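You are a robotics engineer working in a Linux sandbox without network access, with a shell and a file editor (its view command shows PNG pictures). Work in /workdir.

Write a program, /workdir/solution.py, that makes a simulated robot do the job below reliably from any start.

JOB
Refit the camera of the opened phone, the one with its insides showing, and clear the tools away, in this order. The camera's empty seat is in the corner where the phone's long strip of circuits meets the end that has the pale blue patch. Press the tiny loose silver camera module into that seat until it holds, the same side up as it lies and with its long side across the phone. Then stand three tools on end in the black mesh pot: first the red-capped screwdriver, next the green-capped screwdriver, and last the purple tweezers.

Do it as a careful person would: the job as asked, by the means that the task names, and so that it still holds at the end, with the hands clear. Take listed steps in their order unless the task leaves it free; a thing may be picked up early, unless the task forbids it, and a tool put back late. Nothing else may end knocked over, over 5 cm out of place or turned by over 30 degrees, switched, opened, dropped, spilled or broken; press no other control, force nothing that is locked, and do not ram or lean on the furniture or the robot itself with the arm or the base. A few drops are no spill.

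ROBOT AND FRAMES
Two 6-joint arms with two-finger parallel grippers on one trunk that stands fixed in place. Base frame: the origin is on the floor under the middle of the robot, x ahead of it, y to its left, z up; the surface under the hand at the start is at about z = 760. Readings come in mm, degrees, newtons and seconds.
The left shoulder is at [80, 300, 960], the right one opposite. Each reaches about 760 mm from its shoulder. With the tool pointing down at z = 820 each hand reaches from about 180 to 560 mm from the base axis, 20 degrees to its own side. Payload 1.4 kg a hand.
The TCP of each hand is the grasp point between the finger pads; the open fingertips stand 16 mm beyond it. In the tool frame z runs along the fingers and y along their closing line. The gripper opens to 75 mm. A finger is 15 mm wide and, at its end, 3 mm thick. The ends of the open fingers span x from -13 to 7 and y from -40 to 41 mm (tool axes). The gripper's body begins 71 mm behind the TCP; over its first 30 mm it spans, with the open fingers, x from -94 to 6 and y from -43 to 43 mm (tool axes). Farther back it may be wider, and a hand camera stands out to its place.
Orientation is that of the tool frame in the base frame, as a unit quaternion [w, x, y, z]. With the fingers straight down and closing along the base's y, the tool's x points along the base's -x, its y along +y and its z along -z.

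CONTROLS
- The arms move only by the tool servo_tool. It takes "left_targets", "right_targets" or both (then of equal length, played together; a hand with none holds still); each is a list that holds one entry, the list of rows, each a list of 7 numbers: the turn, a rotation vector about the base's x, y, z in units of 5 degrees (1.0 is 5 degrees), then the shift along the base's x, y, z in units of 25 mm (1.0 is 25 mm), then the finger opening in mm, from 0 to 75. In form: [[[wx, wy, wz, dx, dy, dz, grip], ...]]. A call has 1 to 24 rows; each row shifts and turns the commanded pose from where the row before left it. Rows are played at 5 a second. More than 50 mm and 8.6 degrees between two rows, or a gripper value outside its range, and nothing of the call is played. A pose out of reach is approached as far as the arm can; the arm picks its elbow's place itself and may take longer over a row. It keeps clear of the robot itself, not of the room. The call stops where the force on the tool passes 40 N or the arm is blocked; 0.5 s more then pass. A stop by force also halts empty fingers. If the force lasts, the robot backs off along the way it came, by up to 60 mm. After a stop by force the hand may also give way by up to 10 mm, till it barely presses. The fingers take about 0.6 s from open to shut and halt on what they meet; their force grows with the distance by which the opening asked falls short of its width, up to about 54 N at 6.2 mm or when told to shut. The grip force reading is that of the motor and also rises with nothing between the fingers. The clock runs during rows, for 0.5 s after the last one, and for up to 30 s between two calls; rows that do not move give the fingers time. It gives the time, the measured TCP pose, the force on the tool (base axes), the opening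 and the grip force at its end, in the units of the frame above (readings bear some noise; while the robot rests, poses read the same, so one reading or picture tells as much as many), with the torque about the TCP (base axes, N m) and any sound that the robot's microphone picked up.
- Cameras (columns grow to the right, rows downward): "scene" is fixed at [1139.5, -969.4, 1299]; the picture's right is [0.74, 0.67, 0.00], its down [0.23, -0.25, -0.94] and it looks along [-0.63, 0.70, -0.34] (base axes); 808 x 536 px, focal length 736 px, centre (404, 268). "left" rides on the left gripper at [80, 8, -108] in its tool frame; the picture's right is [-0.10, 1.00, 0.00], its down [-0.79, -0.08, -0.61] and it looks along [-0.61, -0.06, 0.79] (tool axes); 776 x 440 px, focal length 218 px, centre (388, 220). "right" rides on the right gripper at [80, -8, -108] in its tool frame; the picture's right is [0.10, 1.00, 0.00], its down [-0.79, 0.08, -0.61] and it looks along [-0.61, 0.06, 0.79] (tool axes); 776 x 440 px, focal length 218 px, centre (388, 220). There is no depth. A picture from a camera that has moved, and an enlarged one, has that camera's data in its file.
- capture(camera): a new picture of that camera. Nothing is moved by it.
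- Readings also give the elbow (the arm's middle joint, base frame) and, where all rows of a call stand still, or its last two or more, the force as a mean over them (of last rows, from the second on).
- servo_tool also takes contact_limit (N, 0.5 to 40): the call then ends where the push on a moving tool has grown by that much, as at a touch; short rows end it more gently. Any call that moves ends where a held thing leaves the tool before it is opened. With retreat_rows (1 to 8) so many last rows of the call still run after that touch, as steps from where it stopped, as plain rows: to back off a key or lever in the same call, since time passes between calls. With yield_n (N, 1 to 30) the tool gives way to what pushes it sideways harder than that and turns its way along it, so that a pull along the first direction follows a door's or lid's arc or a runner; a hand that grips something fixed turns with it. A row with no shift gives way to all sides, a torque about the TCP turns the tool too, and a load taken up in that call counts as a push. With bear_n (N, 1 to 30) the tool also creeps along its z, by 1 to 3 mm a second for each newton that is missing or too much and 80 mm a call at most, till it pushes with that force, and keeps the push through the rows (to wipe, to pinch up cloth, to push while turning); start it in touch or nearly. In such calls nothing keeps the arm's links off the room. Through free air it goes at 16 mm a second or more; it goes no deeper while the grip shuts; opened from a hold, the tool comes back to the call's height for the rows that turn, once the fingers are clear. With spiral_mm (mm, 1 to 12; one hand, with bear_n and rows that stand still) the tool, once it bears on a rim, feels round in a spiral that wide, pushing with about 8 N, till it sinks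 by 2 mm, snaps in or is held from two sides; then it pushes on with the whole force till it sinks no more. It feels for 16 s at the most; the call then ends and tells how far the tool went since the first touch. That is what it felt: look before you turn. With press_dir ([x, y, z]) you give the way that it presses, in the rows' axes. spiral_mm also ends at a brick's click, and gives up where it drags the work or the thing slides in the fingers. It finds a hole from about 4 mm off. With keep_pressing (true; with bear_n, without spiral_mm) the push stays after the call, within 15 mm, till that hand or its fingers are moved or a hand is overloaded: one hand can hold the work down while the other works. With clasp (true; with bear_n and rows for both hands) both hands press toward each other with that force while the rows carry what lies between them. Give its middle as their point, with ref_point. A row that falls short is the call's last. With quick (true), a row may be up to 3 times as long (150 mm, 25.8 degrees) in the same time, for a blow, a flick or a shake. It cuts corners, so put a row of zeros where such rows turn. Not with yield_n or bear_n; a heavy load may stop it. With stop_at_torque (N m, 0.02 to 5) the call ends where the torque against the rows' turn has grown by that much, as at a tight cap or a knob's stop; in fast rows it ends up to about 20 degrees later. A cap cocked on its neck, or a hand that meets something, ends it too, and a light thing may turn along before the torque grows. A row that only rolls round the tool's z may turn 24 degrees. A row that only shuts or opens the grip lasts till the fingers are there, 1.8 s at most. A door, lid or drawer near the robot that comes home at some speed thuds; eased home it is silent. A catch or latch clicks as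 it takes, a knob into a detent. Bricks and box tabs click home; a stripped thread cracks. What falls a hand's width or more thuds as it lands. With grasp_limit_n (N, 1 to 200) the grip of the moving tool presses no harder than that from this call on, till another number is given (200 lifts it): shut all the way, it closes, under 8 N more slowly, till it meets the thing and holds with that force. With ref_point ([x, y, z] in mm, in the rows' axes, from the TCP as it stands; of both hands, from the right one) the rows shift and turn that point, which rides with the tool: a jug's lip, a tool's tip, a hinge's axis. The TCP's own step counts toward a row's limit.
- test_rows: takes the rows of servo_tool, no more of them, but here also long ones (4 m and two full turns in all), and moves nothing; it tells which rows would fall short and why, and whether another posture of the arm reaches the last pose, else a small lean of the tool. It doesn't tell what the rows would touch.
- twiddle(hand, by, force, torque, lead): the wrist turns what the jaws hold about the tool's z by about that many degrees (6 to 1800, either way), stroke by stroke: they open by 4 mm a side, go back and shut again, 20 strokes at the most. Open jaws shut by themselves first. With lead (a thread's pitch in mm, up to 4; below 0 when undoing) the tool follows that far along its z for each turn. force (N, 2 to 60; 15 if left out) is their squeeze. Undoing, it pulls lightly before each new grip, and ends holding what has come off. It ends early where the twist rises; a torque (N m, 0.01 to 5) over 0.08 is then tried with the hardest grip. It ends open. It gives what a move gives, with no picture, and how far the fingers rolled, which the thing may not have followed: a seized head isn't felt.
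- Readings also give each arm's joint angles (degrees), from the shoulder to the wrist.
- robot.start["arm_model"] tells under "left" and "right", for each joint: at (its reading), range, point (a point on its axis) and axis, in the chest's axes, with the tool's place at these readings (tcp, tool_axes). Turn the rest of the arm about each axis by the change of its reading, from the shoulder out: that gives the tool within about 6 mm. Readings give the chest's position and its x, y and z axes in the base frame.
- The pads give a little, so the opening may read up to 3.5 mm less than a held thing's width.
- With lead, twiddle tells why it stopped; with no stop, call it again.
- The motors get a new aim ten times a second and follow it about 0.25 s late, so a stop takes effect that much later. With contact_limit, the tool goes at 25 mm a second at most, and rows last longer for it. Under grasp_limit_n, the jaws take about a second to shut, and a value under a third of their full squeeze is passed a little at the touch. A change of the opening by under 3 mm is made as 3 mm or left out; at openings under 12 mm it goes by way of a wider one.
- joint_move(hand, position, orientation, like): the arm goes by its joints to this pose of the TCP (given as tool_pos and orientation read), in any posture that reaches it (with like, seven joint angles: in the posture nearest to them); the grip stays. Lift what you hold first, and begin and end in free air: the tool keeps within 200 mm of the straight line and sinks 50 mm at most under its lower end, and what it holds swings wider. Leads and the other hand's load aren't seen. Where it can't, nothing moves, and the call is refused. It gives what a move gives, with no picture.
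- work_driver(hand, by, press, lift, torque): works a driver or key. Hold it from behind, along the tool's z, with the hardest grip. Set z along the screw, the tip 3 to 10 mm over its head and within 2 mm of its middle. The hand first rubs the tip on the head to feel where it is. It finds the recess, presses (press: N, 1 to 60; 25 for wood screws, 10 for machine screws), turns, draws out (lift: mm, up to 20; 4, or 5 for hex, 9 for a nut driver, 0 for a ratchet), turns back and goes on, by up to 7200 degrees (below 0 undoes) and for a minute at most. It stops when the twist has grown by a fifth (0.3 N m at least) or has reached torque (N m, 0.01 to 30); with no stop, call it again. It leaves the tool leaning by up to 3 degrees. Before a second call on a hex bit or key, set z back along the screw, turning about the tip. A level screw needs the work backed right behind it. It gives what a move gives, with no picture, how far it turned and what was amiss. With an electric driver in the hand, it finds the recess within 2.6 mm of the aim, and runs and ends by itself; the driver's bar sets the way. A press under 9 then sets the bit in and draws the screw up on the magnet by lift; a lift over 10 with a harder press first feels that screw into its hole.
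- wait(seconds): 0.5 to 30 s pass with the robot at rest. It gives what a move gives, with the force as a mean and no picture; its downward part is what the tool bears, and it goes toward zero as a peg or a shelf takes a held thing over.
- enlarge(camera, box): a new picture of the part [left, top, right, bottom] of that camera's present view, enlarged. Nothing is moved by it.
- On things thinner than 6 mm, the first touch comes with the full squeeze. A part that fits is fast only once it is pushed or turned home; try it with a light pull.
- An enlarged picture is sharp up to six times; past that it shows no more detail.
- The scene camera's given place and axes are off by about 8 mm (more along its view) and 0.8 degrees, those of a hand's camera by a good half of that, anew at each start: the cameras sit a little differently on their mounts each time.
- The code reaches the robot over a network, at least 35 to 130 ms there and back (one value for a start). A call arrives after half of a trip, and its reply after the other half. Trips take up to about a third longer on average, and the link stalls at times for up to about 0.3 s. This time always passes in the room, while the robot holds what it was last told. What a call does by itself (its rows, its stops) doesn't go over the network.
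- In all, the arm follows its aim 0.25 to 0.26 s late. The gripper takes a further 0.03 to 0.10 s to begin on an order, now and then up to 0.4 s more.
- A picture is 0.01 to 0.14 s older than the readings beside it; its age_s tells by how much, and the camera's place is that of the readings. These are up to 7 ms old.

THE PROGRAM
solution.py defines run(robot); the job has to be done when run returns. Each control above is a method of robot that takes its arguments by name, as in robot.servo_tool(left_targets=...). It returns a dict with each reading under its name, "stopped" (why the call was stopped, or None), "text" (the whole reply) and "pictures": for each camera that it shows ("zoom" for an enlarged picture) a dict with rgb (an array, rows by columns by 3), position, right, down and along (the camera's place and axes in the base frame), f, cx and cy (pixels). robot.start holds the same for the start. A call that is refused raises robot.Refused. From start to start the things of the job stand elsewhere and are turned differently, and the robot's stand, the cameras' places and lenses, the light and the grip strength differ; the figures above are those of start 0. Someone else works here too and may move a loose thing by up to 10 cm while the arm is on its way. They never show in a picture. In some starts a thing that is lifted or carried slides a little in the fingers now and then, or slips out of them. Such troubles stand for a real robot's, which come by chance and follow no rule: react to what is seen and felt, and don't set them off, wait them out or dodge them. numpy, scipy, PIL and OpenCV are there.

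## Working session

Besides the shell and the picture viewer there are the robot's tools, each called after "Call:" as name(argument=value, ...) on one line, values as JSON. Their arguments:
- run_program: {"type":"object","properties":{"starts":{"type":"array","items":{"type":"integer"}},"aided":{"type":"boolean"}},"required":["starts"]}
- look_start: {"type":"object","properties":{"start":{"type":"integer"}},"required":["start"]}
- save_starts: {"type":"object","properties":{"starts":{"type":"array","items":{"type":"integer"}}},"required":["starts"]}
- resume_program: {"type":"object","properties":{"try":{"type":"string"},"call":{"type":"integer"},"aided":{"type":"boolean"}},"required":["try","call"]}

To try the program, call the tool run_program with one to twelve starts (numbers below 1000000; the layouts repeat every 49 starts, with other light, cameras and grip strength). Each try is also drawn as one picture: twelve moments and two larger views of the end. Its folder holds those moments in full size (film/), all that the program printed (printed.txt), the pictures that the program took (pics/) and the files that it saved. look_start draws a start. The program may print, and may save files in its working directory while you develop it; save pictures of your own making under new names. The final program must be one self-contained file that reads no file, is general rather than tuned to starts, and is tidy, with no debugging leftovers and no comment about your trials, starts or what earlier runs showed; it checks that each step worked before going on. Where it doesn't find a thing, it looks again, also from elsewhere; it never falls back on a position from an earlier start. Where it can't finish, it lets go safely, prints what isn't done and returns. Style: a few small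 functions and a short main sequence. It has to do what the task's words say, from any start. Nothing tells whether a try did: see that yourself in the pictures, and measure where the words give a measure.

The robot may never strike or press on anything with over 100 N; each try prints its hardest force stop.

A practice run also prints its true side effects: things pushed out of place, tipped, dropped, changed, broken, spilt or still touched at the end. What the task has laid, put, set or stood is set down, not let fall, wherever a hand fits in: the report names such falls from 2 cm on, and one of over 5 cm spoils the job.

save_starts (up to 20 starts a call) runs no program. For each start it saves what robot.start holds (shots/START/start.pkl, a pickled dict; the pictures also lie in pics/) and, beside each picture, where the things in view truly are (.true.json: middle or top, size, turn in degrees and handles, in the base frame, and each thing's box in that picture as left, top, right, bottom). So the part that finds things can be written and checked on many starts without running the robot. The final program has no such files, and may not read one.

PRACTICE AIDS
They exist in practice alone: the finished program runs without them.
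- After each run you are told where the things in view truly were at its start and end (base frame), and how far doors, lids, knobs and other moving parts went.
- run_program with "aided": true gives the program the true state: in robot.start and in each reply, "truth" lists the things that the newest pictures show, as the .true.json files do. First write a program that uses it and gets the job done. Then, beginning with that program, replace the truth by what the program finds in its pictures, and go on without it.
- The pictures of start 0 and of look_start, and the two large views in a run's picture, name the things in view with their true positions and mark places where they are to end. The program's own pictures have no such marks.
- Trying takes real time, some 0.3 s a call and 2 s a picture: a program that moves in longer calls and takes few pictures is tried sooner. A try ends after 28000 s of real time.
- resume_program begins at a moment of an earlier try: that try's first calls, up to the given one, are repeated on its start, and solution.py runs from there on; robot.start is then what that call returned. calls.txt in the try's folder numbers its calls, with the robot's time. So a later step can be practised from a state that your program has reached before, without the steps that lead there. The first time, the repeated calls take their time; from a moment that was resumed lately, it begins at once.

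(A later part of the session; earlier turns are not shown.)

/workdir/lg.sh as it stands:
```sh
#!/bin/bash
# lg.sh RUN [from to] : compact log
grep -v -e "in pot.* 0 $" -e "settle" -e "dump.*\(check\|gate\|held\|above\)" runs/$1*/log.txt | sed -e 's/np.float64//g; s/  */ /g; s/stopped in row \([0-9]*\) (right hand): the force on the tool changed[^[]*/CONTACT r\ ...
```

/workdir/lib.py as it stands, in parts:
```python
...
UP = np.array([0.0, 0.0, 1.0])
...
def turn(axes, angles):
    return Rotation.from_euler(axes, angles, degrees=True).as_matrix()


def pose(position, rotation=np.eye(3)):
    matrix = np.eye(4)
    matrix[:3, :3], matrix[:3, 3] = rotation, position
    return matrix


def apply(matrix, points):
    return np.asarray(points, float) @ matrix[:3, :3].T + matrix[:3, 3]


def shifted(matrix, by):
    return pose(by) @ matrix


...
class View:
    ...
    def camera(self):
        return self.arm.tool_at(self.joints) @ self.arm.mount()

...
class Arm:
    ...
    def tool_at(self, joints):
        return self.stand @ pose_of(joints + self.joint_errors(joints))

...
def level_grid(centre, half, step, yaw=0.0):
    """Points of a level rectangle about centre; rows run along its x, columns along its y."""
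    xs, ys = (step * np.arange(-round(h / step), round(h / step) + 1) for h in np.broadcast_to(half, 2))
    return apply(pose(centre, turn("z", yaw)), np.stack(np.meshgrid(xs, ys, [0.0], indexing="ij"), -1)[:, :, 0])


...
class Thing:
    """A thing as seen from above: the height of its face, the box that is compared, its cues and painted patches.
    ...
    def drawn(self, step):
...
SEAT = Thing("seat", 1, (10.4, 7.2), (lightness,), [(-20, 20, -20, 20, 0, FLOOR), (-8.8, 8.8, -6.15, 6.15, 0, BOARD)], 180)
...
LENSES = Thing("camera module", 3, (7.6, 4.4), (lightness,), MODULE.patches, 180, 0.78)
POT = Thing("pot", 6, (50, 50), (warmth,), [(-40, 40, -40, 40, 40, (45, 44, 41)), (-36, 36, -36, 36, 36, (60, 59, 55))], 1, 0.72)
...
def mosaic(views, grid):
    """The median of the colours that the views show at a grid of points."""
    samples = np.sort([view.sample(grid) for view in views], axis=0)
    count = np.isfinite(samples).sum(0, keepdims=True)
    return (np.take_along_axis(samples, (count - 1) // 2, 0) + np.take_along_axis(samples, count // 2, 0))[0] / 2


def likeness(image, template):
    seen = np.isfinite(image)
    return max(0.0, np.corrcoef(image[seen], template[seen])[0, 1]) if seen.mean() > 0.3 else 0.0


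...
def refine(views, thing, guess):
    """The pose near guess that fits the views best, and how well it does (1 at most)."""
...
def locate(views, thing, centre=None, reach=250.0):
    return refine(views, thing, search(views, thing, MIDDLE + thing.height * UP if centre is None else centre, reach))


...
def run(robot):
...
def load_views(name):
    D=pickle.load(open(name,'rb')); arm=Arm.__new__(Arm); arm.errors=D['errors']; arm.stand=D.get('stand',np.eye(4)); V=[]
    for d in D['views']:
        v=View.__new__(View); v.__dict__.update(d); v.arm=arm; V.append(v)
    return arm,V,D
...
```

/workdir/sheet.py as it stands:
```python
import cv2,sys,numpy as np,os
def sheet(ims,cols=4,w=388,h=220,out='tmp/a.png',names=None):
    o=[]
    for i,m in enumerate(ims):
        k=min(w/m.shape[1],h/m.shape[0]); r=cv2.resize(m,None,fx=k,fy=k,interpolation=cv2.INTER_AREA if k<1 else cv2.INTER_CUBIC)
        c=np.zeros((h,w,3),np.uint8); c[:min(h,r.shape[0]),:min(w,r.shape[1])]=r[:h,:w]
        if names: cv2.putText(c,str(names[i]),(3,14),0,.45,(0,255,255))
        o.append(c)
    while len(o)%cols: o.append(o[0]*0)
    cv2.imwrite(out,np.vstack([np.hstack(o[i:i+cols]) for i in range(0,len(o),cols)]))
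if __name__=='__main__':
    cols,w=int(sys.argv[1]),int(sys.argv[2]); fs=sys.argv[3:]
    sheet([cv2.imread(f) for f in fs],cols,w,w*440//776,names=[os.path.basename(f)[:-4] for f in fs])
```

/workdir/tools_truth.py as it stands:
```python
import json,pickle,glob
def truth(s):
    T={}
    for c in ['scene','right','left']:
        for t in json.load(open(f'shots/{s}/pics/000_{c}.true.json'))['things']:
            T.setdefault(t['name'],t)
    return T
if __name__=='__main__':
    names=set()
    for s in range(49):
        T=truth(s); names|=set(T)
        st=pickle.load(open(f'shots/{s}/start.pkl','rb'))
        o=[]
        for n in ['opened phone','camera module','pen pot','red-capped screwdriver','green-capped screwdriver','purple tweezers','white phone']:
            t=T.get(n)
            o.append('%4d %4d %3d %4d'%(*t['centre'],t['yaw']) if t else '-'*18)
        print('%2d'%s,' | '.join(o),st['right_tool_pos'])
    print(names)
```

```bash
cd /workdir; ./lg.sh 017_start80
```

```text
21 still moving [-0.06 0.12 -0.33 0.05 -0.09 -0.08]
22 still moving [ 0.01 -0.12 0.2 -0.2 0.03 -0.01]
44 still moving [ 0.22 0.04 -0.09 0.07 0.17 -0.07]
70 dump 1 survey
81 still moving [ 0.18 -0.11 0.2 -0.18 0.13 -0.07]
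86 still moving [ 0. -0.1 0.2 -0.56 0.05 0. ]
95 dump 2 over
95 find pot [ 512.73 -187.8 766. ] yaw -0.4 0.91
95 find phone [ 332.18 -177.86 763. ] yaw -17.6 0.69
95 find module [ 441.68 -171.05 763. ] yaw 9.0 0.7
95 module in seat [ 20.61 -169.81 0. ] yaw -63.4
95 plan camera module ends [(0, 0), (0, 0), (0, 0), (0, 0), (0, -10), (0, 10), (0, -10), (0, 10), (0, -10), (0, 10), (0, -10), (0, 10), (0, 20), (0, -20), (0, 20), (0, 20), (0, -20), (0, 20), (3, -20)
95 grip [-0. 1.71 13.4 ] yaw -90.0 (-20, 16, 28) goal [ 273.59 -139.34 772. ] yaw 72.4 True
104 gate camera module [ 441.19 -171.09 763. ] yaw 8.0 0.88
105 check pot [ 0.5 -0.59] 0.92
116 bear 3 tip [ 441.3 -174.45 761.98] w 27.9 [-2.9, -0.8, 5.8] []
116 touch [-0.39 0.44 0.59]
119 bear 3 tip [ 443.11 -174.74 761.92] w 15.5 [-3.5, -1.2, 5.7] []
120 travel 785.0 [ 271.96 -138.82 809.83] yaw -17.6
137 dump 6 seat
137 seat [ 272.79 -139.33 761. ] yaw 72.8 0.38 held [-2.08 -0.11 13.96] yaw -89.8 [-3.12 -0. 13.58] yaw -90.0 0.93
137 TROUBLE the seat or the module is not where it should be [] [ 282.73 -140.66 814.66] yaw -21.6 15.5
154 TROUBLE stopped in row 9 (right hand): the held thing left the tool ['heard: thud', 'stopped in row 9 (right hand): the held thing left the tool; the commanded pose is now the measured one'] [ 344
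154 TROUBLE stopped in row 1 (right hand): the held thing left the tool  [ 344.65 -162.56 935.56] yaw -168.0 0.0
174 dump 7 over
174 find pot [ 513.56 -188.33 766. ] yaw 0.2 0.89
174 find phone [ 332.55 -178.68 763. ] yaw -16.7 0.73
174 find module [ 406.32 -142.89 763. ] yaw 106.9 0.64
174 module in seat [ 36.52 -127.84 0. ] yaw 33.7
174 plan camera module ends [(0, 0), (0, 0), (0, 0), (0, 0), (0, -10), (0, 10), (0, -10), (0, 10), (0, -10), (0, 10), (0, -10), (0, 10), (0, 20), (0, -20), (0, 20), (0, 20), (0, -20), (0, 20), (1, -20
174 grip [-0. 0. 13.] yaw 180.0 (0, 10, 22) goal [ 273.39 -141.04 772. ] yaw 73.3 True
182 gate camera module [ 407.14 -142.44 763. ] yaw 106.5 0.98
184 still moving [-0.03 0.14 -0.21 0.23 -0.06 -0.03]
185 check pot [0.3 2.43] 0.93
196 bear 3 tip [ 408.07 -141.59 759.95] w 21.8 [-0.3, 1.0, 4.8] []
196 touch [ 0.95 0.72 -0.05]
200 bear 3 tip [ 409.15 -141.21 759.73] w 9.5 [-1.9, -0.4, 6.3] []
201 travel 785.0 [ 273.39 -141.04 808.73] yaw -106.7
208 dump 11 seat
208 seat [ 272.88 -139.78 761. ] yaw 72.7 0.92 held [ 1.07 -0.13 12.73] yaw -179.3 [-0. 0. 12.73] yaw 180.0 0.94
216 dump 12 drop
221 dump 13 dropped
221 dropped 0.98
221 module in seat [-0.13 0.35 4. ] yaw -0.8
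221 press [ 272.5 -139.8 781. ] yaw -108.1 0
224 travel 785.0 [ 272.5 -139.8 801. ] yaw -108.1
232 bear 3 tip [ 273.28 -139.62 764.28] w 0.0 [-1.1, -0.8, 5.5] []
235 bear 10 tip [ 273.52 -139.37 762.72] w 0.0 [-1.7, -0.8, 13.5] ['heard: snap']
238 bear 18 tip [ 273.81 -139.5 762.26] w 0.0 [-2.8, -0.6, 19.3] []
241 bear 1 tip [ 273.91 -139.45 762.96] w 0.0 [2.0, 3.0, 3.7] []
244 dump 14 pressed
252 still moving [-0.07 0.44 -0.41 0.33 -0.08 0.04]
268 dump 15 over
268 find pot [ 513.33 -187.89 766. ] yaw -6.5 0.91
268 find red [ 387.58 -266.96 767. ] yaw -172.4 0.83
268 plan red ends [(17, 0), (20, 10)] direct None first [19, 8, 9, 22, 22, 13, 14, 16, 29, 5, 8, 13, 17, 18, 29]
268 grip [22. -0. 9.] yaw -0.0 (0, 9.5, 22) goal [ 295. -315. 767.] yaw 87.6 False
275 gate red [ 386.33 -266.64 767. ] yaw -172.1 0.83
276 check pot [0. 0.] 0.0
286 bear 3 tip [ 365.54 -269.69 759.7 ] w 22.0 [-0.7, 0.5, 3.3] []
286 touch [ 1.09 0.04 -0.3 ]
289 bear 3 tip [ 365.8 -269.25 759.11] w 8.5 [-1.4, 0.4, 7.9] []
290 travel 785.0 [ 295.93 -293.02 795.11] yaw 87.6
300 bear 2 tip [ 298.02 -293.73 761.78] w 8.3 [0.1, 0.1, 2.1] []
304 dump 19 laid
329 dump 20 over
329 find pot [ 513.91 -188.04 766. ] yaw 0.3 0.85
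329 find red [ 296.76 -312.37 767. ] yaw 88.1 0.85
329 plan red ends [(17, 0), (20, 10)] direct 16.64 first [0, 2, 5, 0, 2, 5, 8, 9, 22, 0, 2, 5, 8, 0, 2, 5, 8, 9, 0, 2, 5, 8, 9, 0, 2, 5, 8]
329 grip [-30. -0. 9.] yaw -0.0 (0, 9.5, 22) goal [ 519.44 -180.48 835.56] yaw -126.1 True
341 gate red [ 296.62 -315.25 767. ] yaw 88.0 0.68
342 check pot [0. 0.] 0.0
351 bear 3 tip [ 296.59 -346.01 759.4 ] w 21.8 [-1.2, -0.8, 5.2] []
351 touch [ 0.92 -0.74 -0.6 ]
354 bear 3 tip [ 297.63 -346.17 759.13] w 6.9 [-1.8, 0.5, 6.6] []
357 TROUBLE stopped in row 6 (right hand): the held thing left the tool  [ 290.97 -344.16 837.11] yaw 87.8 0.0
381 dump 24 over
381 find pot [ 513.18 -188.14 766. ] yaw -37.0 0.91
381 find red [ 327.86 -307.84 767. ] yaw 109.8 0.85
381 plan red ends [(17, 0), (20, 10)] direct 32.83 first [16, 16, 16, 17, 19, 32, 4, 10, 14, 17, 23, 24, 36, 0, 2, 0, 2, 5, 8, 9, 22]
381 grip [-30. -0. 9.] yaw -0.0 (0, 9.5, 22) goal [ 518.7 -180.57 835.56] yaw -126.1 True
391 gate red [ 327.95 -306.79 767. ] yaw 109.9 0.77
392 check pot [1.97 0.16] 0.88
401 bear 3 tip [ 339.46 -334.95 760.13] w 22.0 [-0.4, 0.4, 5.1] []
401 touch [1.19 0.03 0.13]
404 bear 3 tip [ 340.84 -334.93 759.84] w 0.8 [-0.9, 0.2, 6.3] []
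407 TROUBLE the fingers missed the red [] [ 340.89 -334.9 776.22] yaw 109.7 21.7
431 dump 28 over
431 find pot [ 513.7 -187.4 766. ] yaw -30.7 0.9
431 find red [ 292.15 -334.79 767. ] yaw 147.8 0.87
431 plan red ends [(17, 0), (20, 10)] direct 28.51 first [11, 17, 20, 24, 25, 38, 0, 2, 5, 8, 9, 0, 2, 5, 8]
431 grip [-30. -0. 9.] yaw -0.0 (0, 9.5, 22) goal [ 515.09 -185.49 841.56] yaw -126.1 True
440 gate red [ 292.73 -334.63 767. ] yaw 148.3 0.73
441 check pot [ 1.03 -0.4 ] 0.89
450 bear 3 tip [ 319.62 -350.56 759.76] w 22.0 [-0.4, 0.1, 4.2] []
450 touch [ 1.23 -0.29 -0.24]
453 bear 3 tip [ 319.28 -350.57 759.29] w 7.0 [-2.5, 0.7, 6.0] []
457 TROUBLE stopped in row 8 (right hand): the held thing left the tool ['heard: thud, thud', 'stopped in row 8 (right hand): the held thing left the tool; the commanded pose is now the measured one']
476 dump 32 over
476 find pot [ 512.91 -188.33 766. ] yaw -0.9 0.87
476 find red [ 276.38 -341.06 767. ] yaw 139.9 0.82
476 plan red ends [(17, 0), (20, 10)] direct 16.67 first [0, 2, 5, 8, 9, 0, 2, 5, 8, 9, 9, 9, 9, 10]
476 grip [-30. -0. 9.] yaw -0.0 (0, 9.5, 22) goal [ 518.43 -180.77 841.56] yaw -126.1 True
483 gate red [ 276.64 -341.22 767. ] yaw 140.0 0.72
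485 check pot [1.24 0.84] 0.89
494 bear 3 tip [ 300.25 -360.32 759.24] w 22.3 [-0.3, 0.3, 5.1] []
494 touch [ 0.54 0.19 -0.76]
497 bear 3 tip [ 300.64 -359.79 759. ] w 7.0 [0.2, 0.0, 5.9] []
508 check pot [-1.68 -0.63] 0.78
523 inserted [-1.43 0.68 -0.78] 6.9
524 dump 38 inserted
528 dump 39 released
555 dump 40 over
555 find pot [ 516.31 -185.11 766. ] yaw -0.6 0.91
555 in pot red 199 [ 545.48 -160.55 876.34]
555 find green [ 391. -310.48 767. ] yaw -174.8 0.73
555 plan green ends [(18, 0), (23, 10)] direct 17.98 first [0, 2, 6, 8, 9, 22, 11, 12, 14, 13, 15, 28, 21, 22, 25, 28, 29, 42]
555 grip [-30. -0. 9.] yaw -0.0 (0, 9.5, 22) goal [ 518.44 -186.14 841.56] yaw 154.1 True
562 gate green [ 390.55 -310.57 767. ] yaw -172.7 0.72
564 check pot [ 0.37 -0.47] 0.87
575 bear 3 tip [ 422.29 -308.03 759.59] w 22.0 [0.6, -1.0, 5.1] []
575 touch [ 1.97 -1.23 -0.41]
578 bear 3 tip [ 422.07 -307.65 759.35] w 7.0 [0.2, -0.8, 5.7] []
588 check pot [-1.08 -0.67] 0.83
606 inserted [ 0.7 -0.68 0.52] 7.0
607 dump 46 inserted
611 dump 47 released
634 still moving [-0.15 0.17 -0.41 0.24 -0.04 -0.03]
639 dump 48 over
639 find pot [ 515.44 -185.81 766. ] yaw 7.0 0.87
639 in pot red 126 [ 541.31 -156.19 870.44]
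639 in pot green 76 [ 548.96 -196.28 865.16]
639 find purple tweezers [ 504.25 -313.62 765. ] yaw 39.0 0.7
639 plan purple tweezers ends [(22, 0), (28, 10)] direct None first [49, 46, 45, 48, 49, 62, 43, 43, 38, 35, 37, 51, 16, 19, 17, 10, 9, 22]
639 grip [17.45 0. 11.47] yaw 180.0 (36, 15, 27) goal [ 295. -315. 765.] yaw 79.0 False
650 gate purple tweezers [ 505.95 -311.92 765. ] yaw 40.7 0.6
651 check pot [ 0.03 -0.69] 0.87
666 bear 3 tip [ 528.32 -293.13 763.81] w 27.0 [-1.7, -0.7, 5.6] []
666 touch [1.92 1.27 0.24]
669 bear 3 tip [ 530.54 -293.15 763.34] w 7.6 [-6.2, 0.2, 6.7] []
670 travel 785.0 [ 298.33 -297.87 796.2 ] yaw -101.0
682 bear 2 tip [ 300.85 -288.02 763.24] w 7.6 [-0.1, 1.1, 1.6] []
687 dump 52 laid
701 still moving [-0. 0.1 -0.23 0.13 0. -0. ]
709 still moving [-0.03 -0.11 0.19 -0.33 0.02 -0.03]
714 dump 53 over
714 find pot [ 516.19 -185.88 766. ] yaw 0.4 0.88
714 in pot red 204 [ 541.84 -157.39 869.98]
714 in pot green 84 [ 548.74 -197.12 864.86]
714 find purple tweezers [ 292.12 -320.69 765. ] yaw 81.8 0.9
714 plan purple tweezers ends [(24, 0), (31, 10)] direct 24.04 first [0, 2, 5, 8, 0, 2, 5, 8, 9, 22, 0, 2, 5, 8, 9, 0, 2, 5, 8, 9, 0, 2, 5, 8, 9, 22, 0, 2, 5]
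714 grip [-30. -0. 11.] yaw -0.0 (0, 15, 27) goal [ 518.49 -185.31 841.56] yaw -166.0 True
726 gate purple tweezers [ 292.67 -321.87 765. ] yaw 81.4 0.85
728 check pot [0. 0.] 0.0
739 bear 3 tip [ 287.55 -350.91 759.23] w 26.9 [-0.9, 0.5, 6.9] []
739 touch [-0.64 0.63 -0.77]
742 bear 3 tip [ 289.78 -351.48 759.15] w 13.3 [-1.9, -0.2, 7.1] []
754 check pot [-1.1 -0.24] 0.72
770 inserted [ 1.01 -0.99 0.66] 13.2
771 still moving [-0.06 0. -0.01 0. -0.22 -0.04]
772 dump 59 inserted
776 dump 60 released
801 dump 61 over
801 find pot [ 519.4 -186.57 766. ] yaw -11.7 0.88
801 in pot red 115 [ 543.7 -156.45 871.48]
801 in pot green 71 [ 551.8 -194.91 866.25]
801 in pot purple tweezers 390 [ 533.57 -181.75 858.94]
```

```bash
cd /workdir; sed -i 's/grep -v -e "in pot/grep -v -e "still moving" -e " plan " -e "in pot/' lg.sh; ./lg.sh 017_start52 0 330; echo ...; ./lg.sh 017_start52 330 3000 | grep -e TROUBLE -e "gate purple" -e "check pot" -e inserted -e "grip.*15, 27" | cut -c1-110| tail -45; ./lg.sh 017_start50 850 1100
```

```text
64 dump 1 survey
87 dump 2 over
87 find pot [ 646.8 -112.68 766. ] yaw 2.3 0.89
87 find phone [ 460.89 -133.13 763. ] yaw 21.2 0.74
87 find module [ 572.85 -161.99 763. ] yaw 8.7 0.81
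87 module in seat [ -86.4 -161.45 0. ] yaw -102.5
87 grip [ 0. -0.81 13.1 ] yaw 90.0 (-10, 16, 28) goal [ 391.08 -139.82 772. ] yaw 111.2 True
100 gate camera module [ 574.04 -161.74 763. ] yaw 9.0 0.96
102 check pot [2.9 0.36] 0.88
103 TROUBLE a pose is out of reach [] [ 549.35 -172.75 899.6 ] yaw 98.4 27.9
130 dump 5 over
130 find pot [ 646.81 -112.84 766. ] yaw 1.6 0.9
130 find phone [ 460.68 -133. 763. ] yaw 21.0 0.74
130 find module [ 572.1 -161.9 763. ] yaw 7.3 0.84
130 module in seat [ -85.89 -161.18 0. ] yaw -103.6
130 grip [ 0. -1.71 13.4 ] yaw 90.0 (-20, 16, 28) goal [ 390.85 -139.44 772. ] yaw 111.0 True
145 gate camera module [ 572.1 -161.9 763. ] yaw 7.3 0.0
145 TROUBLE the camera module is no longer there [] [ 550.55 -174.43 875.19] yaw 96.6 0.0
172 dump 7 over
172 find pot [ 646.14 -113.05 766. ] yaw 1.3 0.9
172 find phone [ 461.23 -132.42 763. ] yaw 21.6 0.73
172 find module [ 572.46 -162.04 763. ] yaw 8.1 0.79
172 module in seat [ -87.41 -160.07 0. ] yaw -103.5
172 grip [ 0. -1.71 13.4 ] yaw 90.0 (-20, 16, 28) goal [ 391.47 -139.55 772. ] yaw 111.6 True
183 gate camera module [ 572.46 -162.04 763. ] yaw 8.1 0.0
183 TROUBLE the camera module is no longer there [] [ 544.25 -175.1 884.37] yaw 99.2 0.0
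207 dump 9 over
207 find pot [ 647.09 -112.5 766. ] yaw 2.8 0.9
207 find phone [ 461.32 -132.81 763. ] yaw 21.4 0.71
207 find module [ 572.41 -161.95 763. ] yaw 10.3 0.8
207 module in seat [ -86.6 -160.35 0. ] yaw -101.1
207 grip [-4.55 0. 13.47] yaw 180.0 (36, 10, 22) goal [ 535. -180. 763.] yaw 90.3 False
214 gate camera module [ 573.35 -161.66 763. ] yaw 8.5 0.99
215 check pot [-0.87 -0.79] 0.86
225 bear 3 tip [ 580.2 -159.75 761.18] w 22.0 [-2.9, 0.2, 3.5] []
225 touch [ 2. 1.18 -2.38]
229 bear 3 tip [ 587.02 -158.9 760.13] w 9.7 [-5.2, -1.2, 5.1] []
230 travel 785.0 [ 535.02 -184.55 792.91] yaw -89.7
244 bear 2 tip [ 535.46 -174.76 761.32] w 9.7 [-2.4, -0.9, 4.2] []
249 dump 13 laid
274 dump 14 over
274 find pot [ 647.21 -113.15 766. ] yaw 2.6 0.91
274 find phone [ 461.22 -132.79 763. ] yaw 21.3 0.73
274 find module [ 531.12 -181.63 763. ] yaw 84.2 0.85
274 module in seat [ -89.91 -114.85 0. ] yaw -27.2
274 grip [ 0. -0. 13.] yaw -0.0 (0, 10, 22) goal [ 391.43 -139.64 772. ] yaw -68.7 True
285 gate camera module [ 532.34 -180.77 763. ] yaw 84.0 0.96
286 check pot [2.38 1.08] 0.88
295 bear 3 tip [ 531.96 -180.83 757.74] w 21.9 [-1.0, -1.1, 4.4] []
295 touch [-0.28 -0.08 -2.26]
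299 bear 3 tip [ 532.63 -180.73 757.06] w 9.3 [2.2, 0.6, 6.1] []
300 travel 785.0 [ 391.43 -139.64 806. ] yaw -68.7
312 dump 18 seat
312 seat [ 390.66 -139.83 761. ] yaw -68.6 0.93 held [ 0.66 -0.53 10. ] yaw -0.2 [-0. -0. 10.] yaw -0.0 0.95
319 dump 19 drop
324 dump 20 dropped
324 dropped 0.99
324 module in seat [-2.58 -0.44 4. ] yaw -179.5
324 press [ 389.31 -137.59 781. ] yaw -68.2 0
326 travel 785.0 [ 389.31 -137.59 801. ] yaw -68.2
...
914 TROUBLE CONTACT r2  [ 556.15 -293.89 883.73] yaw -173.6 22.0
949 check pot [5.41 0.67] 0.88
952 TROUBLE CONTACT r1  [ 553.45 -296.49 882.47] yaw -173.5 22.0
983 check pot [ 2.87 -0.69] 0.88
1005 check pot [6.83 2.6 ] 0.83
1022 inserted [-0.84 -1.35 -3.32] 6.7
1023 dump 82 inserted
1052 grip [17.45 0. 11.47] yaw 180.0 (36, 15, 27) goal [ 580. -225. 765.] yaw -59.2 False
1063 gate purple tweezers [ 649.71 -299.53 765. ] yaw 42.1 0.61
1065 check pot [10.11 -0.56] 0.88
1065 TROUBLE the pot has been moved [] [ 631.57 -295.28 932.65] yaw -138.3 0.0
1088 grip [17.45 0. 11.47] yaw 180.0 (36, 15, 27) goal [ 580. -225. 765.] yaw 80.7 False
1098 gate purple tweezers [ 641.98 -301.94 765. ] yaw 54.1 0.45
1098 TROUBLE the purple tweezers is no longer there [] [ 632.07 -297.41 930.86] yaw -139.2 0.0
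1121 grip [17.45 0. 11.47] yaw 180.0 (36, 15, 27) goal [ 580. -225. 765.] yaw -59.4 False
1136 gate purple tweezers [ 641.34 -305.84 765. ] yaw 50.5 0.47
1136 TROUBLE the purple tweezers is no longer there [] [ 627.73 -298.73 914.88] yaw -140.6 0.0
1164 grip [17.45 0. 11.47] yaw 180.0 (36, 15, 27) goal [ 595. -225. 765.] yaw 80.2 False
1175 gate purple tweezers [ 649.13 -300.94 765. ] yaw 40.2 0.64
1177 check pot [10.63 0.16] 0.87
1177 TROUBLE the pot has been moved [] [ 633.53 -298.4 933.65] yaw -139.4 0.0
1200 grip [17.45 0. 11.47] yaw 180.0 (36, 15, 27) goal [ 580. -225. 765.] yaw 81.0 False
1212 gate purple tweezers [ 647.77 -300.87 765. ] yaw 39.1 0.65
1213 check pot [9.11 0.79] 0.88
1213 TROUBLE the pot has been moved [] [ 631.47 -295.78 931.18] yaw -137.9 0.0
1235 grip [17.45 0. 11.47] yaw 180.0 (36, 15, 27) goal [ 580. -225. 765.] yaw 80.3 False
1243 gate purple tweezers [ 643.86 -301.38 765. ] yaw 40.1 0.65
1244 check pot [ 5.12 -0.26] 0.89
1247 TROUBLE CONTACT r2  [ 627.38 -296.66 925.96] yaw -139.4 27.0
1267 grip [17.45 0. 11.47] yaw 180.0 (36, 15, 27) goal [ 580. -225. 765.] yaw 80.4 False
1281 gate purple tweezers [ 648.36 -301.8 765. ] yaw 38.3 0.64
1286 check pot [8.52 0.23] 0.88
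1286 TROUBLE the pot has been moved [] [ 633.1 -296.68 926.84] yaw -139.5 0.0
1310 grip [17.45 0. 11.47] yaw 180.0 (36, 15, 27) goal [ 595. -225. 765.] yaw 80.5 False
1318 gate purple tweezers [ 645.39 -300.7 765. ] yaw 39.8 0.64
1319 check pot [6.25 0.36] 0.87
1322 TROUBLE CONTACT r2  [ 632.21 -297.36 916.75] yaw -139.4 27.0
1345 grip [17.45 0. 11.47] yaw 180.0 (36, 15, 27) goal [ 595. -225. 765.] yaw 81.8 False
1356 gate purple tweezers [ 644.01 -301.49 765. ] yaw 39.7 0.64
1358 check pot [ 5.1 -1.11] 0.87
1362 TROUBLE CONTACT r5  [ 634.4 -296.5 879.62] yaw -138.5 27.0
1388 grip [17.45 0. 11.47] yaw 180.0 (36, 15, 27) goal [ 580. -225. 765.] yaw 81.1 False
1399 gate purple tweezers [ 643.8 -301.4 765. ] yaw 39.2 0.65
1402 check pot [ 4.91 -0.82] 0.88
1404 TROUBLE CONTACT r2  [ 626.12 -298.53 908.09] yaw -139.4 27.0
857 bear 3 tip [ 622.81 -291.67 762.42] w 27.0 [-2.1, -1.1, 4.0] []
857 touch [ 2.48 0.56 -1.18]
860 bear 3 tip [ 628.85 -291.16 762.11] w 7.4 [-2.0, -0.2, 5.0] []
861 travel 785.0 [ 513.57 -255.2 794.66] yaw 119.4
875 bear 2 tip [ 517.84 -264.9 762.48] w 7.4 [-1.6, 0.3, 4.2] []
880 dump 63 laid
906 dump 64 over
906 find pot [ 604.65 -193.85 766. ] yaw 1.6 0.9
906 in pot red 58 [ 627.85 -171.78 866.55]
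906 in pot green 77 [ 628.39 -222.61 862.65]
906 find purple tweezers [ 499.91 -236.25 765. ] yaw -60.3 0.87
906 grip [-30. -0. 11.] yaw -0.0 (0, 15, 27) goal [ 606.97 -193.4 841.56] yaw -169.0 True
916 gate purple tweezers [ 500.81 -237.4 765. ] yaw -60.0 0.9
918 check pot [ 0.05 -1.6 ] 0.84
930 bear 3 tip [ 487.53 -210.71 758.92] w 27.0 [-1.5, -0.6, 5.2] []
930 touch [ 1.8 0.66 -1.08]
933 bear 3 tip [ 488.62 -210.98 758.37] w 0.0 [-3.3, -0.1, 5.5] []
936 TROUBLE the fingers missed the purple tweezers [] [ 481.02 -215.04 775.57] yaw -60.1 26.8
965 dump 68 over
965 find pot [ 603.85 -194.5 766. ] yaw 16.5 0.87
965 in pot red 48 [ 628.73 -173.37 867.42]
965 in pot green 90 [ 629.81 -221.25 862.58]
965 find purple tweezers [ 519.18 -220.22 765. ] yaw -73.8 0.87
965 grip [-30. -0. 11.] yaw -0.0 (0, 15, 27) goal [ 606.17 -194.05 841.56] yaw -169.0 True
974 gate purple tweezers [ 519.99 -219.58 765. ] yaw -72.9 0.92
976 check pot [0.47 0.69] 0.85
989 bear 3 tip [ 515.53 -189.36 759.15] w 27.0 [-2.3, -0.1, 3.5] []
989 touch [ 4.12 1.51 -0.85]
992 bear 3 tip [ 513.23 -189.86 758.74] w 13.3 [0.7, -0.1, 5.8] []
1004 check pot [2.57 0.47] 0.71
1023 inserted [-0.58 -0.26 -3.29] 13.1
1024 dump 74 inserted
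1028 dump 75 released
1051 dump 76 over
1051 find pot [ 603.46 -194.63 766. ] yaw 7.2 0.89
1051 in pot green 34 [ 629.05 -222.57 862.71]
1051 in pot purple tweezers 643 [ 620.31 -190.71 857.95]
```

```bash
cd /workdir; ./lg.sh 017_start52 326 350; ls runs/017_start50 | sed -n '/v06[4-7]/p'; ls runs/017_start80 | sed -n '/v02[4-7]/p'; cat > show.py <<'E'
import sys,glob,pickle,os,cv2
from sheet import sheet
# python show.py COLS W RUN:n1,n2.k,tag ...   (dump numbers, optional .index)
cols,w=int(sys.argv[1]),int(sys.argv[2]); ims=[];names=[]
for arg in sys.argv[3:]:
  r,_,ns=arg.partition(':'); run=glob.glob('runs/%s*'%r)[0]
  for a in ns.split(','):
    n,_,k=a.partition('.')
    fs=glob.glob('%s/v%03d_*.pkl'%(run,int(n))) if n.isdigit() else sorted(glob.glob('%s/v*_%s.pkl'%(run,n)))
    for f in fs:
        V=pickle.load(open(f,'rb'))['views']
        for i,v in enumerate(V):
            if k=='' or int(k)==i: ims.append(v['rgb'][...,::-1].copy()); names.append(run.split('start')[-1]+' '+os.path.basename(f)[:-4])
sheet(ims,cols,w,w*440//776,names=names)
E
python show.py 3 500 017_start50:65,67,62 017_start80:25,27,6 017_start52:18,19,20
```

```text
326 travel 785.0 [ 389.31 -137.59 801. ] yaw -68.2
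332 bear 3 tip [ 392.6 -135.75 762.55] w 0.0 [0.2, 0.4, 6.0] []
335 bear 10 tip [ 392.76 -136.11 761.72] w 0.0 [-2.6, -0.1, 11.8] []
337 bear 18 tip [ 393.41 -138.74 760.18] w 0.0 [-4.5, -1.1, 19.0] ['heard: snap']
340 bear 1 tip [ 393.27 -138.83 761.63] w 0.0 [-0.6, 1.1, 6.5] []
344 dump 21 pressed
v064_over.pkl
v065_gate.pkl
v066_check.pkl
v067_held.pkl
v024_over.pkl
v025_gate.pkl
v026_check.pkl
v027_held.pkl
```

View /workdir/tmp/a.png

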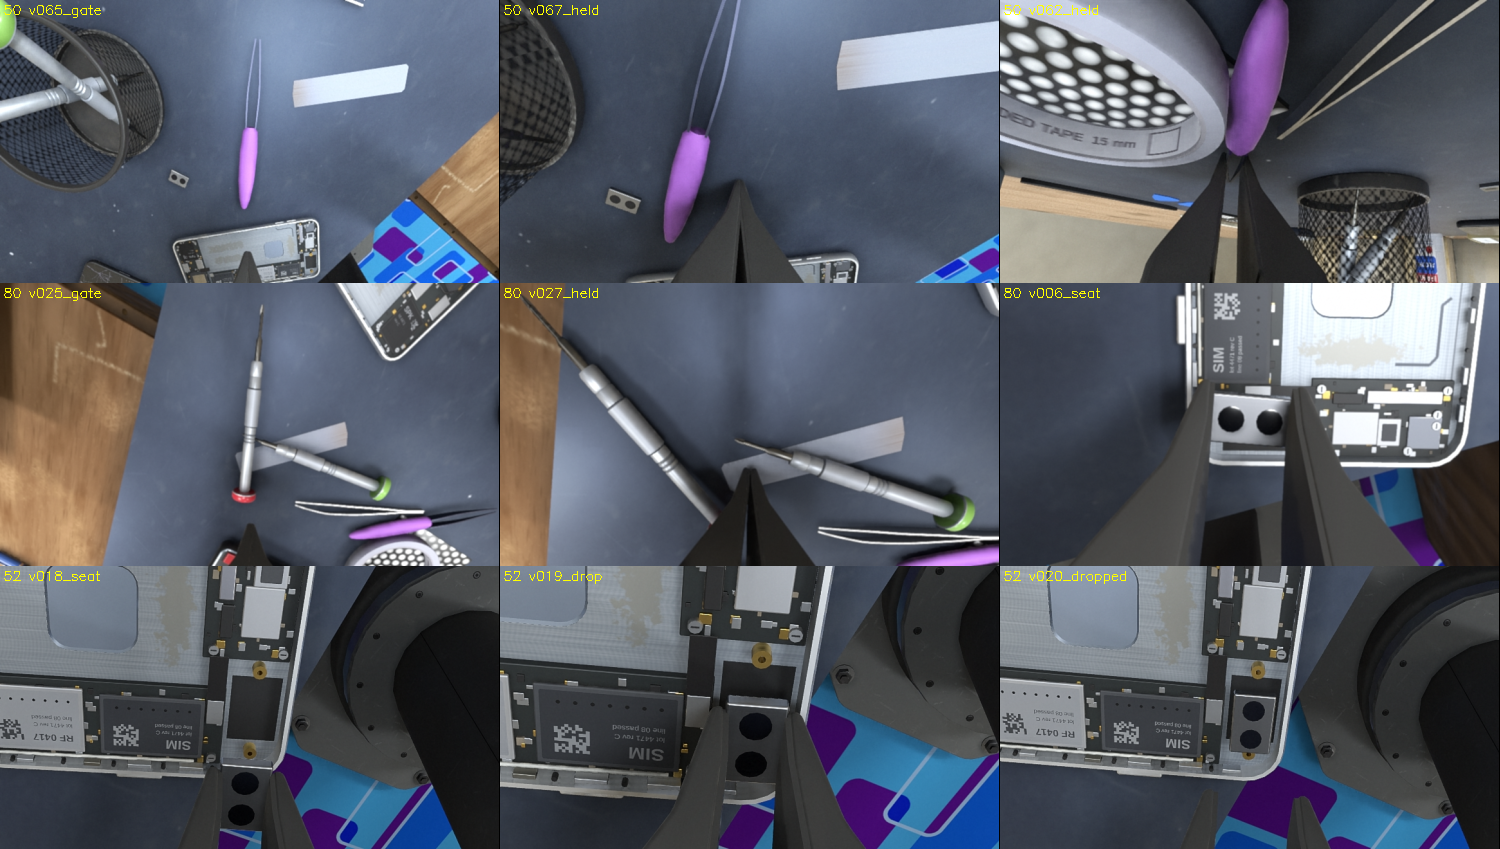

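```bash
cd /workdir
cat > t_depth.py <<'E'
from lib import *
import glob
def refine4(view,thing,guess):
    step=max(thing.half)/80; T=[c(thing.drawn(step),step) for c in thing.cues]; flat=level_grid([0,0,0],thing.half,step)
    ray=guess[:3,3]-view.camera()[:3,3]; ray/=-ray[2]
    def moved(x): return shifted(guess@pose([x[0],x[1],0],turn('z',np.degrees(x[2]/max(thing.half)))),-ray*x[3]*10)
    def f(x):
        s=mosaic([view],apply(moved(x),flat)); return -np.prod([likeness(c(s,step),t) for c,t in zip(thing.cues,T)])**(1/len(T))
    b=minimize(f,np.zeros(4),method='Nelder-Mead',options=dict(initial_simplex=2*step*np.r_[np.zeros((1,4)),np.eye(4)],xatol=step/30,fatol=1e-5))
    return moved(b.x),-b.fun
for run,(h,s,d,dd,p),seat,zt in [('016_start13',(5,6,7,8,9),(390.15,-167.17,-90.6),11.7),('017_start80',(10,11,12,13,14),(272.88,-139.78,72.7),12.73),('017_start52',(17,18,19,20,21),(390.66,-139.83,-68.6),10.)]:
    S=pose([*seat[:2],761],turn('z',seat[2])); print(run)
    for n in (h,s,d,dd,p):
        arm,(v,),D=load_views(glob.glob('runs/%s/v%03d*'%(run,n))[0]); tool=arm.tool_at(v.joints); o=''
        if n in (h,s,d):
            m,sc=locate([v],LENSES,apply(tool,[0,0,zt]),6); m4,sc4=refine4(v,LENSES,m)
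            o+='in hand %s -> %s %.2f/%.2f | vs seat %s %s'%(apply(np.linalg.inv(tool),m[:3,3]),apply(np.linalg.inv(tool),m4[:3,3]),sc,sc4,apply(np.linalg.inv(S),m[:3,3]),apply(np.linalg.inv(S),m4[:3,3]))
        else:
            m,sc=locate([v],LENSES,S[:3,3]+(4 if n==dd else 3)*UP,8); m4,sc4=refine4(v,LENSES,m)
            o+='lying %s -> %s %.2f/%.2f'%(apply(np.linalg.inv(S),m[:3,3]),apply(np.linalg.inv(S),m4[:3,3]),sc,sc4)
        if n==s:
            q,sc=refine4(v,SEAT,S); o+=' seat4 %s %.2f'%(apply(np.linalg.inv(S),q[:3,3]),sc)
        print('  ',n,o)
E
python t_depth.py
cat > t_scene.py <<'E'
from lib import *
from tools_truth import truth
from sheet import sheet
class SV:
    def __init__(s,p):
        s.rgb=p['rgb']; s.cam=pose(p['position'],np.transpose([p['right'],p['down'],p['along']])); s.lens=np.array([[p['f'],0,p['cx']-.5],[0,p['f'],p['cy']-.5],[0,0,1]])
    def sample(s,g):
        q=apply(np.linalg.inv(s.cam),g)@s.lens.T; return cv2.remap(s.rgb,np.float32(q[...,:2]/q[...,2:]),None,cv2.INTER_LINEAR).astype(np.float32)
o=[];ims=[]
for s in range(49):
    p=pickle.load(open(f'shots/{s}/start.pkl','rb'))['pictures']['scene']; v=SV(p); c=np.array([*truth(s)['pen pot']['centre'][:2],766])
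    q,sc=locate([v],POT,c,120); o.append('%d:%.2f(%d,%d)'%(s,sc,*(q[:2,3]-c[:2])))
    u=apply(np.linalg.inv(v.cam),c)@v.lens.T; u=(u[:2]/u[2]).astype(int)
    if s%5==0: ims.append(p['rgb'][max(0,u[1]-130):u[1]+60,max(0,u[0]-130):u[0]+130,::-1])
print(' '.join(o)); sheet(ims,5,312,228)
E
python t_scene.py
```

```text
016_start13
   5 in hand [ 0.9  -0.71 11.7 ] -> [ 0.85 -0.71 11.77] 0.99/0.99 | vs seat [ 4.15 70.69  2.  ] [ 4.1  70.67  1.93]
   6 in hand [ 0.85 -0.69 11.71] -> [-1.16 -0.46 14.66] 0.92/0.93 | vs seat [ 0.22  0.68 32.9 ] [-0.03  2.67 29.93] seat4 [ 0.11 -0.66  1.25] 0.84
   7 in hand [ 0.87 -0.69 11.71] -> [-1.03 -0.48 14.48] 0.94/0.94 | vs seat [-0.2   1.16 10.6 ] [-0.36  3.05  7.81]
   8 lying [ 0.05 -0.59  4.  ] -> [-0.01 -0.03  2.89] 0.97/0.97
   9 lying [-1.64  1.9   3.  ] -> [-1.62  1.9   2.97] 0.95/0.95
017_start80
   10 in hand [ 1.09 -0.05 12.72] -> [-0.16  0.05 14.64] 0.96/0.96 | vs seat [  38.25 -131.17    2.  ] [  39.25 -130.4     0.08]
   11 in hand [ 1.07 -0.12 12.73] -> [-0.86  0.08 15.71] 0.94/0.96 | vs seat [-1.1  -4.76 38.3 ] [ 0.83 -4.57 35.32] seat4 [ 0.03  0.01 -0.06] 0.92
   12 in hand [ 1.05 -0.13 12.75] -> [-1.61  0.17 16.87] 0.94/0.97 | vs seat [ 0.19  0.66 10.58] [2.77 1.02 6.41]
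   13 lying [-0.13  0.35  4.  ] -> [0.93 0.49 1.64] 0.98/0.99
   14 lying [-0.32  0.43  3.  ] -> [0.76 0.52 0.77] 0.98/0.99
017_start52
   17 in hand [ 0.73 -0.56 10.  ] -> [-0.77 -0.31 12.11] 0.96/0.97 | vs seat [ 88.98 117.07   2.  ] [ 90.42 116.58  -0.11]
   18 in hand [ 0.67 -0.5   9.98] -> [-0.58 -0.3  11.75] 0.95/0.96 | vs seat [ 3.07  5.49 43.41] [ 1.81  5.23 41.65] seat4 [1.44 0.34 2.55] 0.94
   19 in hand [ 0.68 -0.51 10.  ] -> [-0.82 -0.29 12.11] 0.95/0.96 | vs seat [-0.43 -0.18 10.5 ] [-1.92 -0.4   8.38]
   20 lying [-2.57 -0.44  4.  ] -> [-2.26 -0.39  4.6 ] 0.99/0.99
   21 lying [ 0.35 -0.45  3.  ] -> [ 0.69 -0.4   3.7 ] 0.99/0.99
0:0.89(17,-25) 1:0.85(-2,4) 2:0.76(-3,-4) 3:0.90(11,-8) 4:0.85(7,49) 5:0.91(14,0) 6:0.85(-9,13) 7:0.84(-9,-11) 8:0.82(14,0) 9:0.83(0,7) 10:0.82(-3,3) 11:0.00(111,-73) 12:0.87(15,-14) 13:0.90(15,9) 14:0.79(-15,29) 15:0.87(-17,0) 16:0.81(-20,2) 17:0.86(17,1) 18:0.90(-1,-9) 19:0.82(-13,27) 20:0.85(-11,4) 21:0.91(9,-4) 22:0.87(2,9) 23:0.83(-18,-3) 24:0.78(-20,-8) 25:0.69(42,35) 26:0.87(5,8) 27:0.93(13,2) 28:0.00(119,-50) 29:0.87(6,-6) 30:0.90(19,-18) 31:0.91(26,-17) 32:0.83(-5,-22) 33:0.83(1,-7) 34:0.78(5,7) 35:0.79(-24,-22) 36:0.84(5,2) 37:0.90(15,-23) 38:0.89(10,-4) 39:0.79(8,14) 40:0.65(9,-3) 41:0.73(36,36) 42:0.85(-6,19) 43:0.86(-6,6) 44:0.90(22,-3) 45:0.88(8,-23) 46:0.86(-18,8) 47:0.83(2,4) 48:0.00(115,119)
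numpy/lib/_function_base_impl.py:3065: RuntimeWarning: invalid value encountered in divide
  c /= stddev[:, None]
numpy/lib/_function_base_impl.py:3066: RuntimeWarning: invalid value encountered in divide
  c /= stddev[None, :]
```

View /workdir/tmp/a.png

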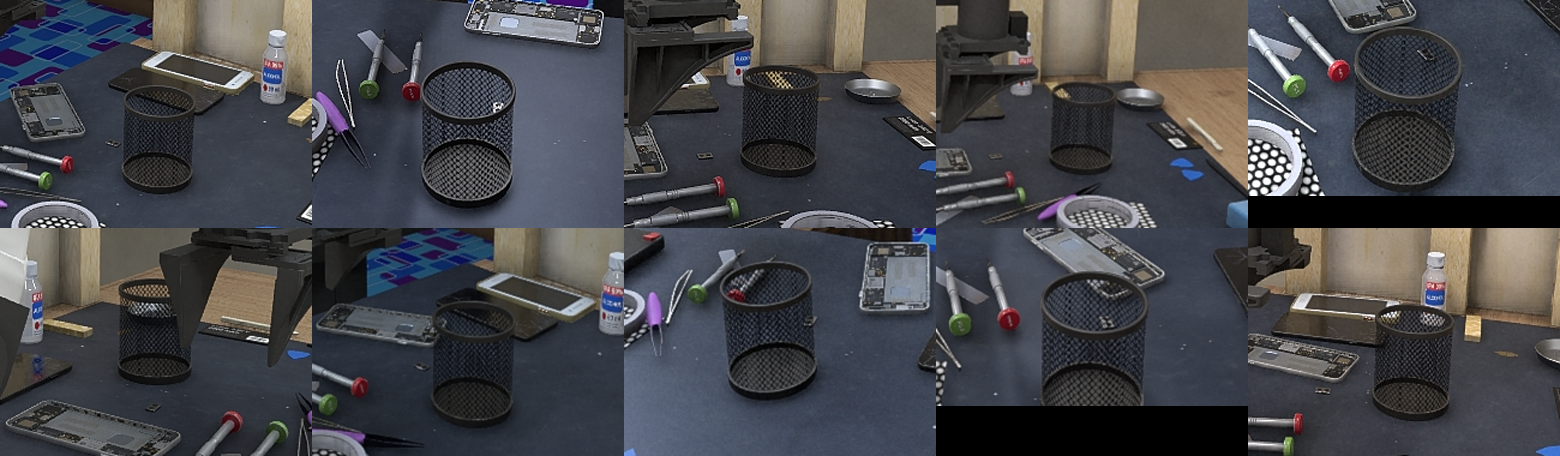

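```bash
cd /workdir; cat > t_depth.py <<'E'
from lib import *
import glob
LENS=Thing('lens',3,(3.7,3.7),(lightness,),[(-9,9,-9,9,0,(140,138,135)),(-2.7,2.7,-2.7,2.7,2.7,(30,30,32))],1)
def by_lenses(v,m):
    a,b=[refine([v],LENS,m@pose([x,0,0])) for x in (-4,4)]
    d=np.linalg.norm(a[0][:3,3]-b[0][:3,3]); c=v.camera()[:3,3]; mid=(a[0][:3,3]+b[0][:3,3])/2
    return c+(mid-c)*8/d, d, min(a[1],b[1])
if __name__=='__main__':
  for run,(h,s,d,dd,p),seat,zt in [('016_start13',(5,6,7,8,9),(390.15,-167.17,-90.6),11.7),('017_start80',(10,11,12,13,14),(272.88,-139.78,72.7),12.73),('017_start52',(17,18,19,20,21),(390.66,-139.83,-68.6),10.)]:
    S=pose([*seat[:2],761],turn('z',seat[2])); print(run)
    for n in (h,s,d,dd,p):
        arm,(v,),D=load_views(glob.glob('runs/%s/v%03d*'%(run,n))[0]); tool=arm.tool_at(v.joints)
        m,sc=locate([v],LENSES,apply(tool,[0,0,zt]) if n in (h,s,d) else S[:3,3]+(4 if n==dd else 3)*UP,7); q,dist,sc2=by_lenses(v,m)
        print('  ',n,'%.3f %.2f'%(dist,sc2),'tool',apply(np.linalg.inv(tool),q) if n in (h,s,d) else '','seat',apply(np.linalg.inv(S),q))
E
python t_depth.py; python show.py 3 500 016:6,7,8 017_start80:11,12,13
```

```text
016_start13
   5 7.888 0.99 tool [-0.27 -0.58 13.42] seat [ 3.01 70.39  0.28]
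   6 7.813 0.96 tool [-1.09 -0.51 14.61] seat [ 0.02  2.6  29.99]
   7 7.796 0.97 tool [-1.26 -0.49 14.87] seat [-0.35  3.28  7.43]
   8 7.925 0.98 tool  seat [-0.02  0.18  2.47]
   9 7.985 0.95 tool  seat [-1.46  1.9   2.68]
017_start80
   10 7.867 0.97 tool [-0.21  0.08 14.71] seat [  39.28 -130.35    0.02]
   11 7.816 0.96 tool [-0.73  0.06 15.5 ] seat [ 0.7  -4.58 35.53]
   12 7.703 0.96 tool [-1.88  0.18 17.28] seat [3.03 1.03 6.  ]
   13 7.923 0.98 tool  seat [0.58 0.44 2.42]
   14 7.891 0.98 tool  seat [0.76 0.52 0.78]
017_start52
   17 7.791 0.97 tool [-1.48 -0.24 13.07] seat [ 91.08 116.32  -1.08]
   18 7.831 0.97 tool [-1.08 -0.3  12.45] seat [ 1.31  5.2  40.94]
   19 7.788 0.98 tool [-1.53 -0.23 13.11] seat [-2.63 -0.47  7.39]
   20 7.943 0.99 tool  seat [-3.17 -0.52  2.86]
   21 7.934 0.99 tool  seat [-0.31 -0.54  1.68]
```

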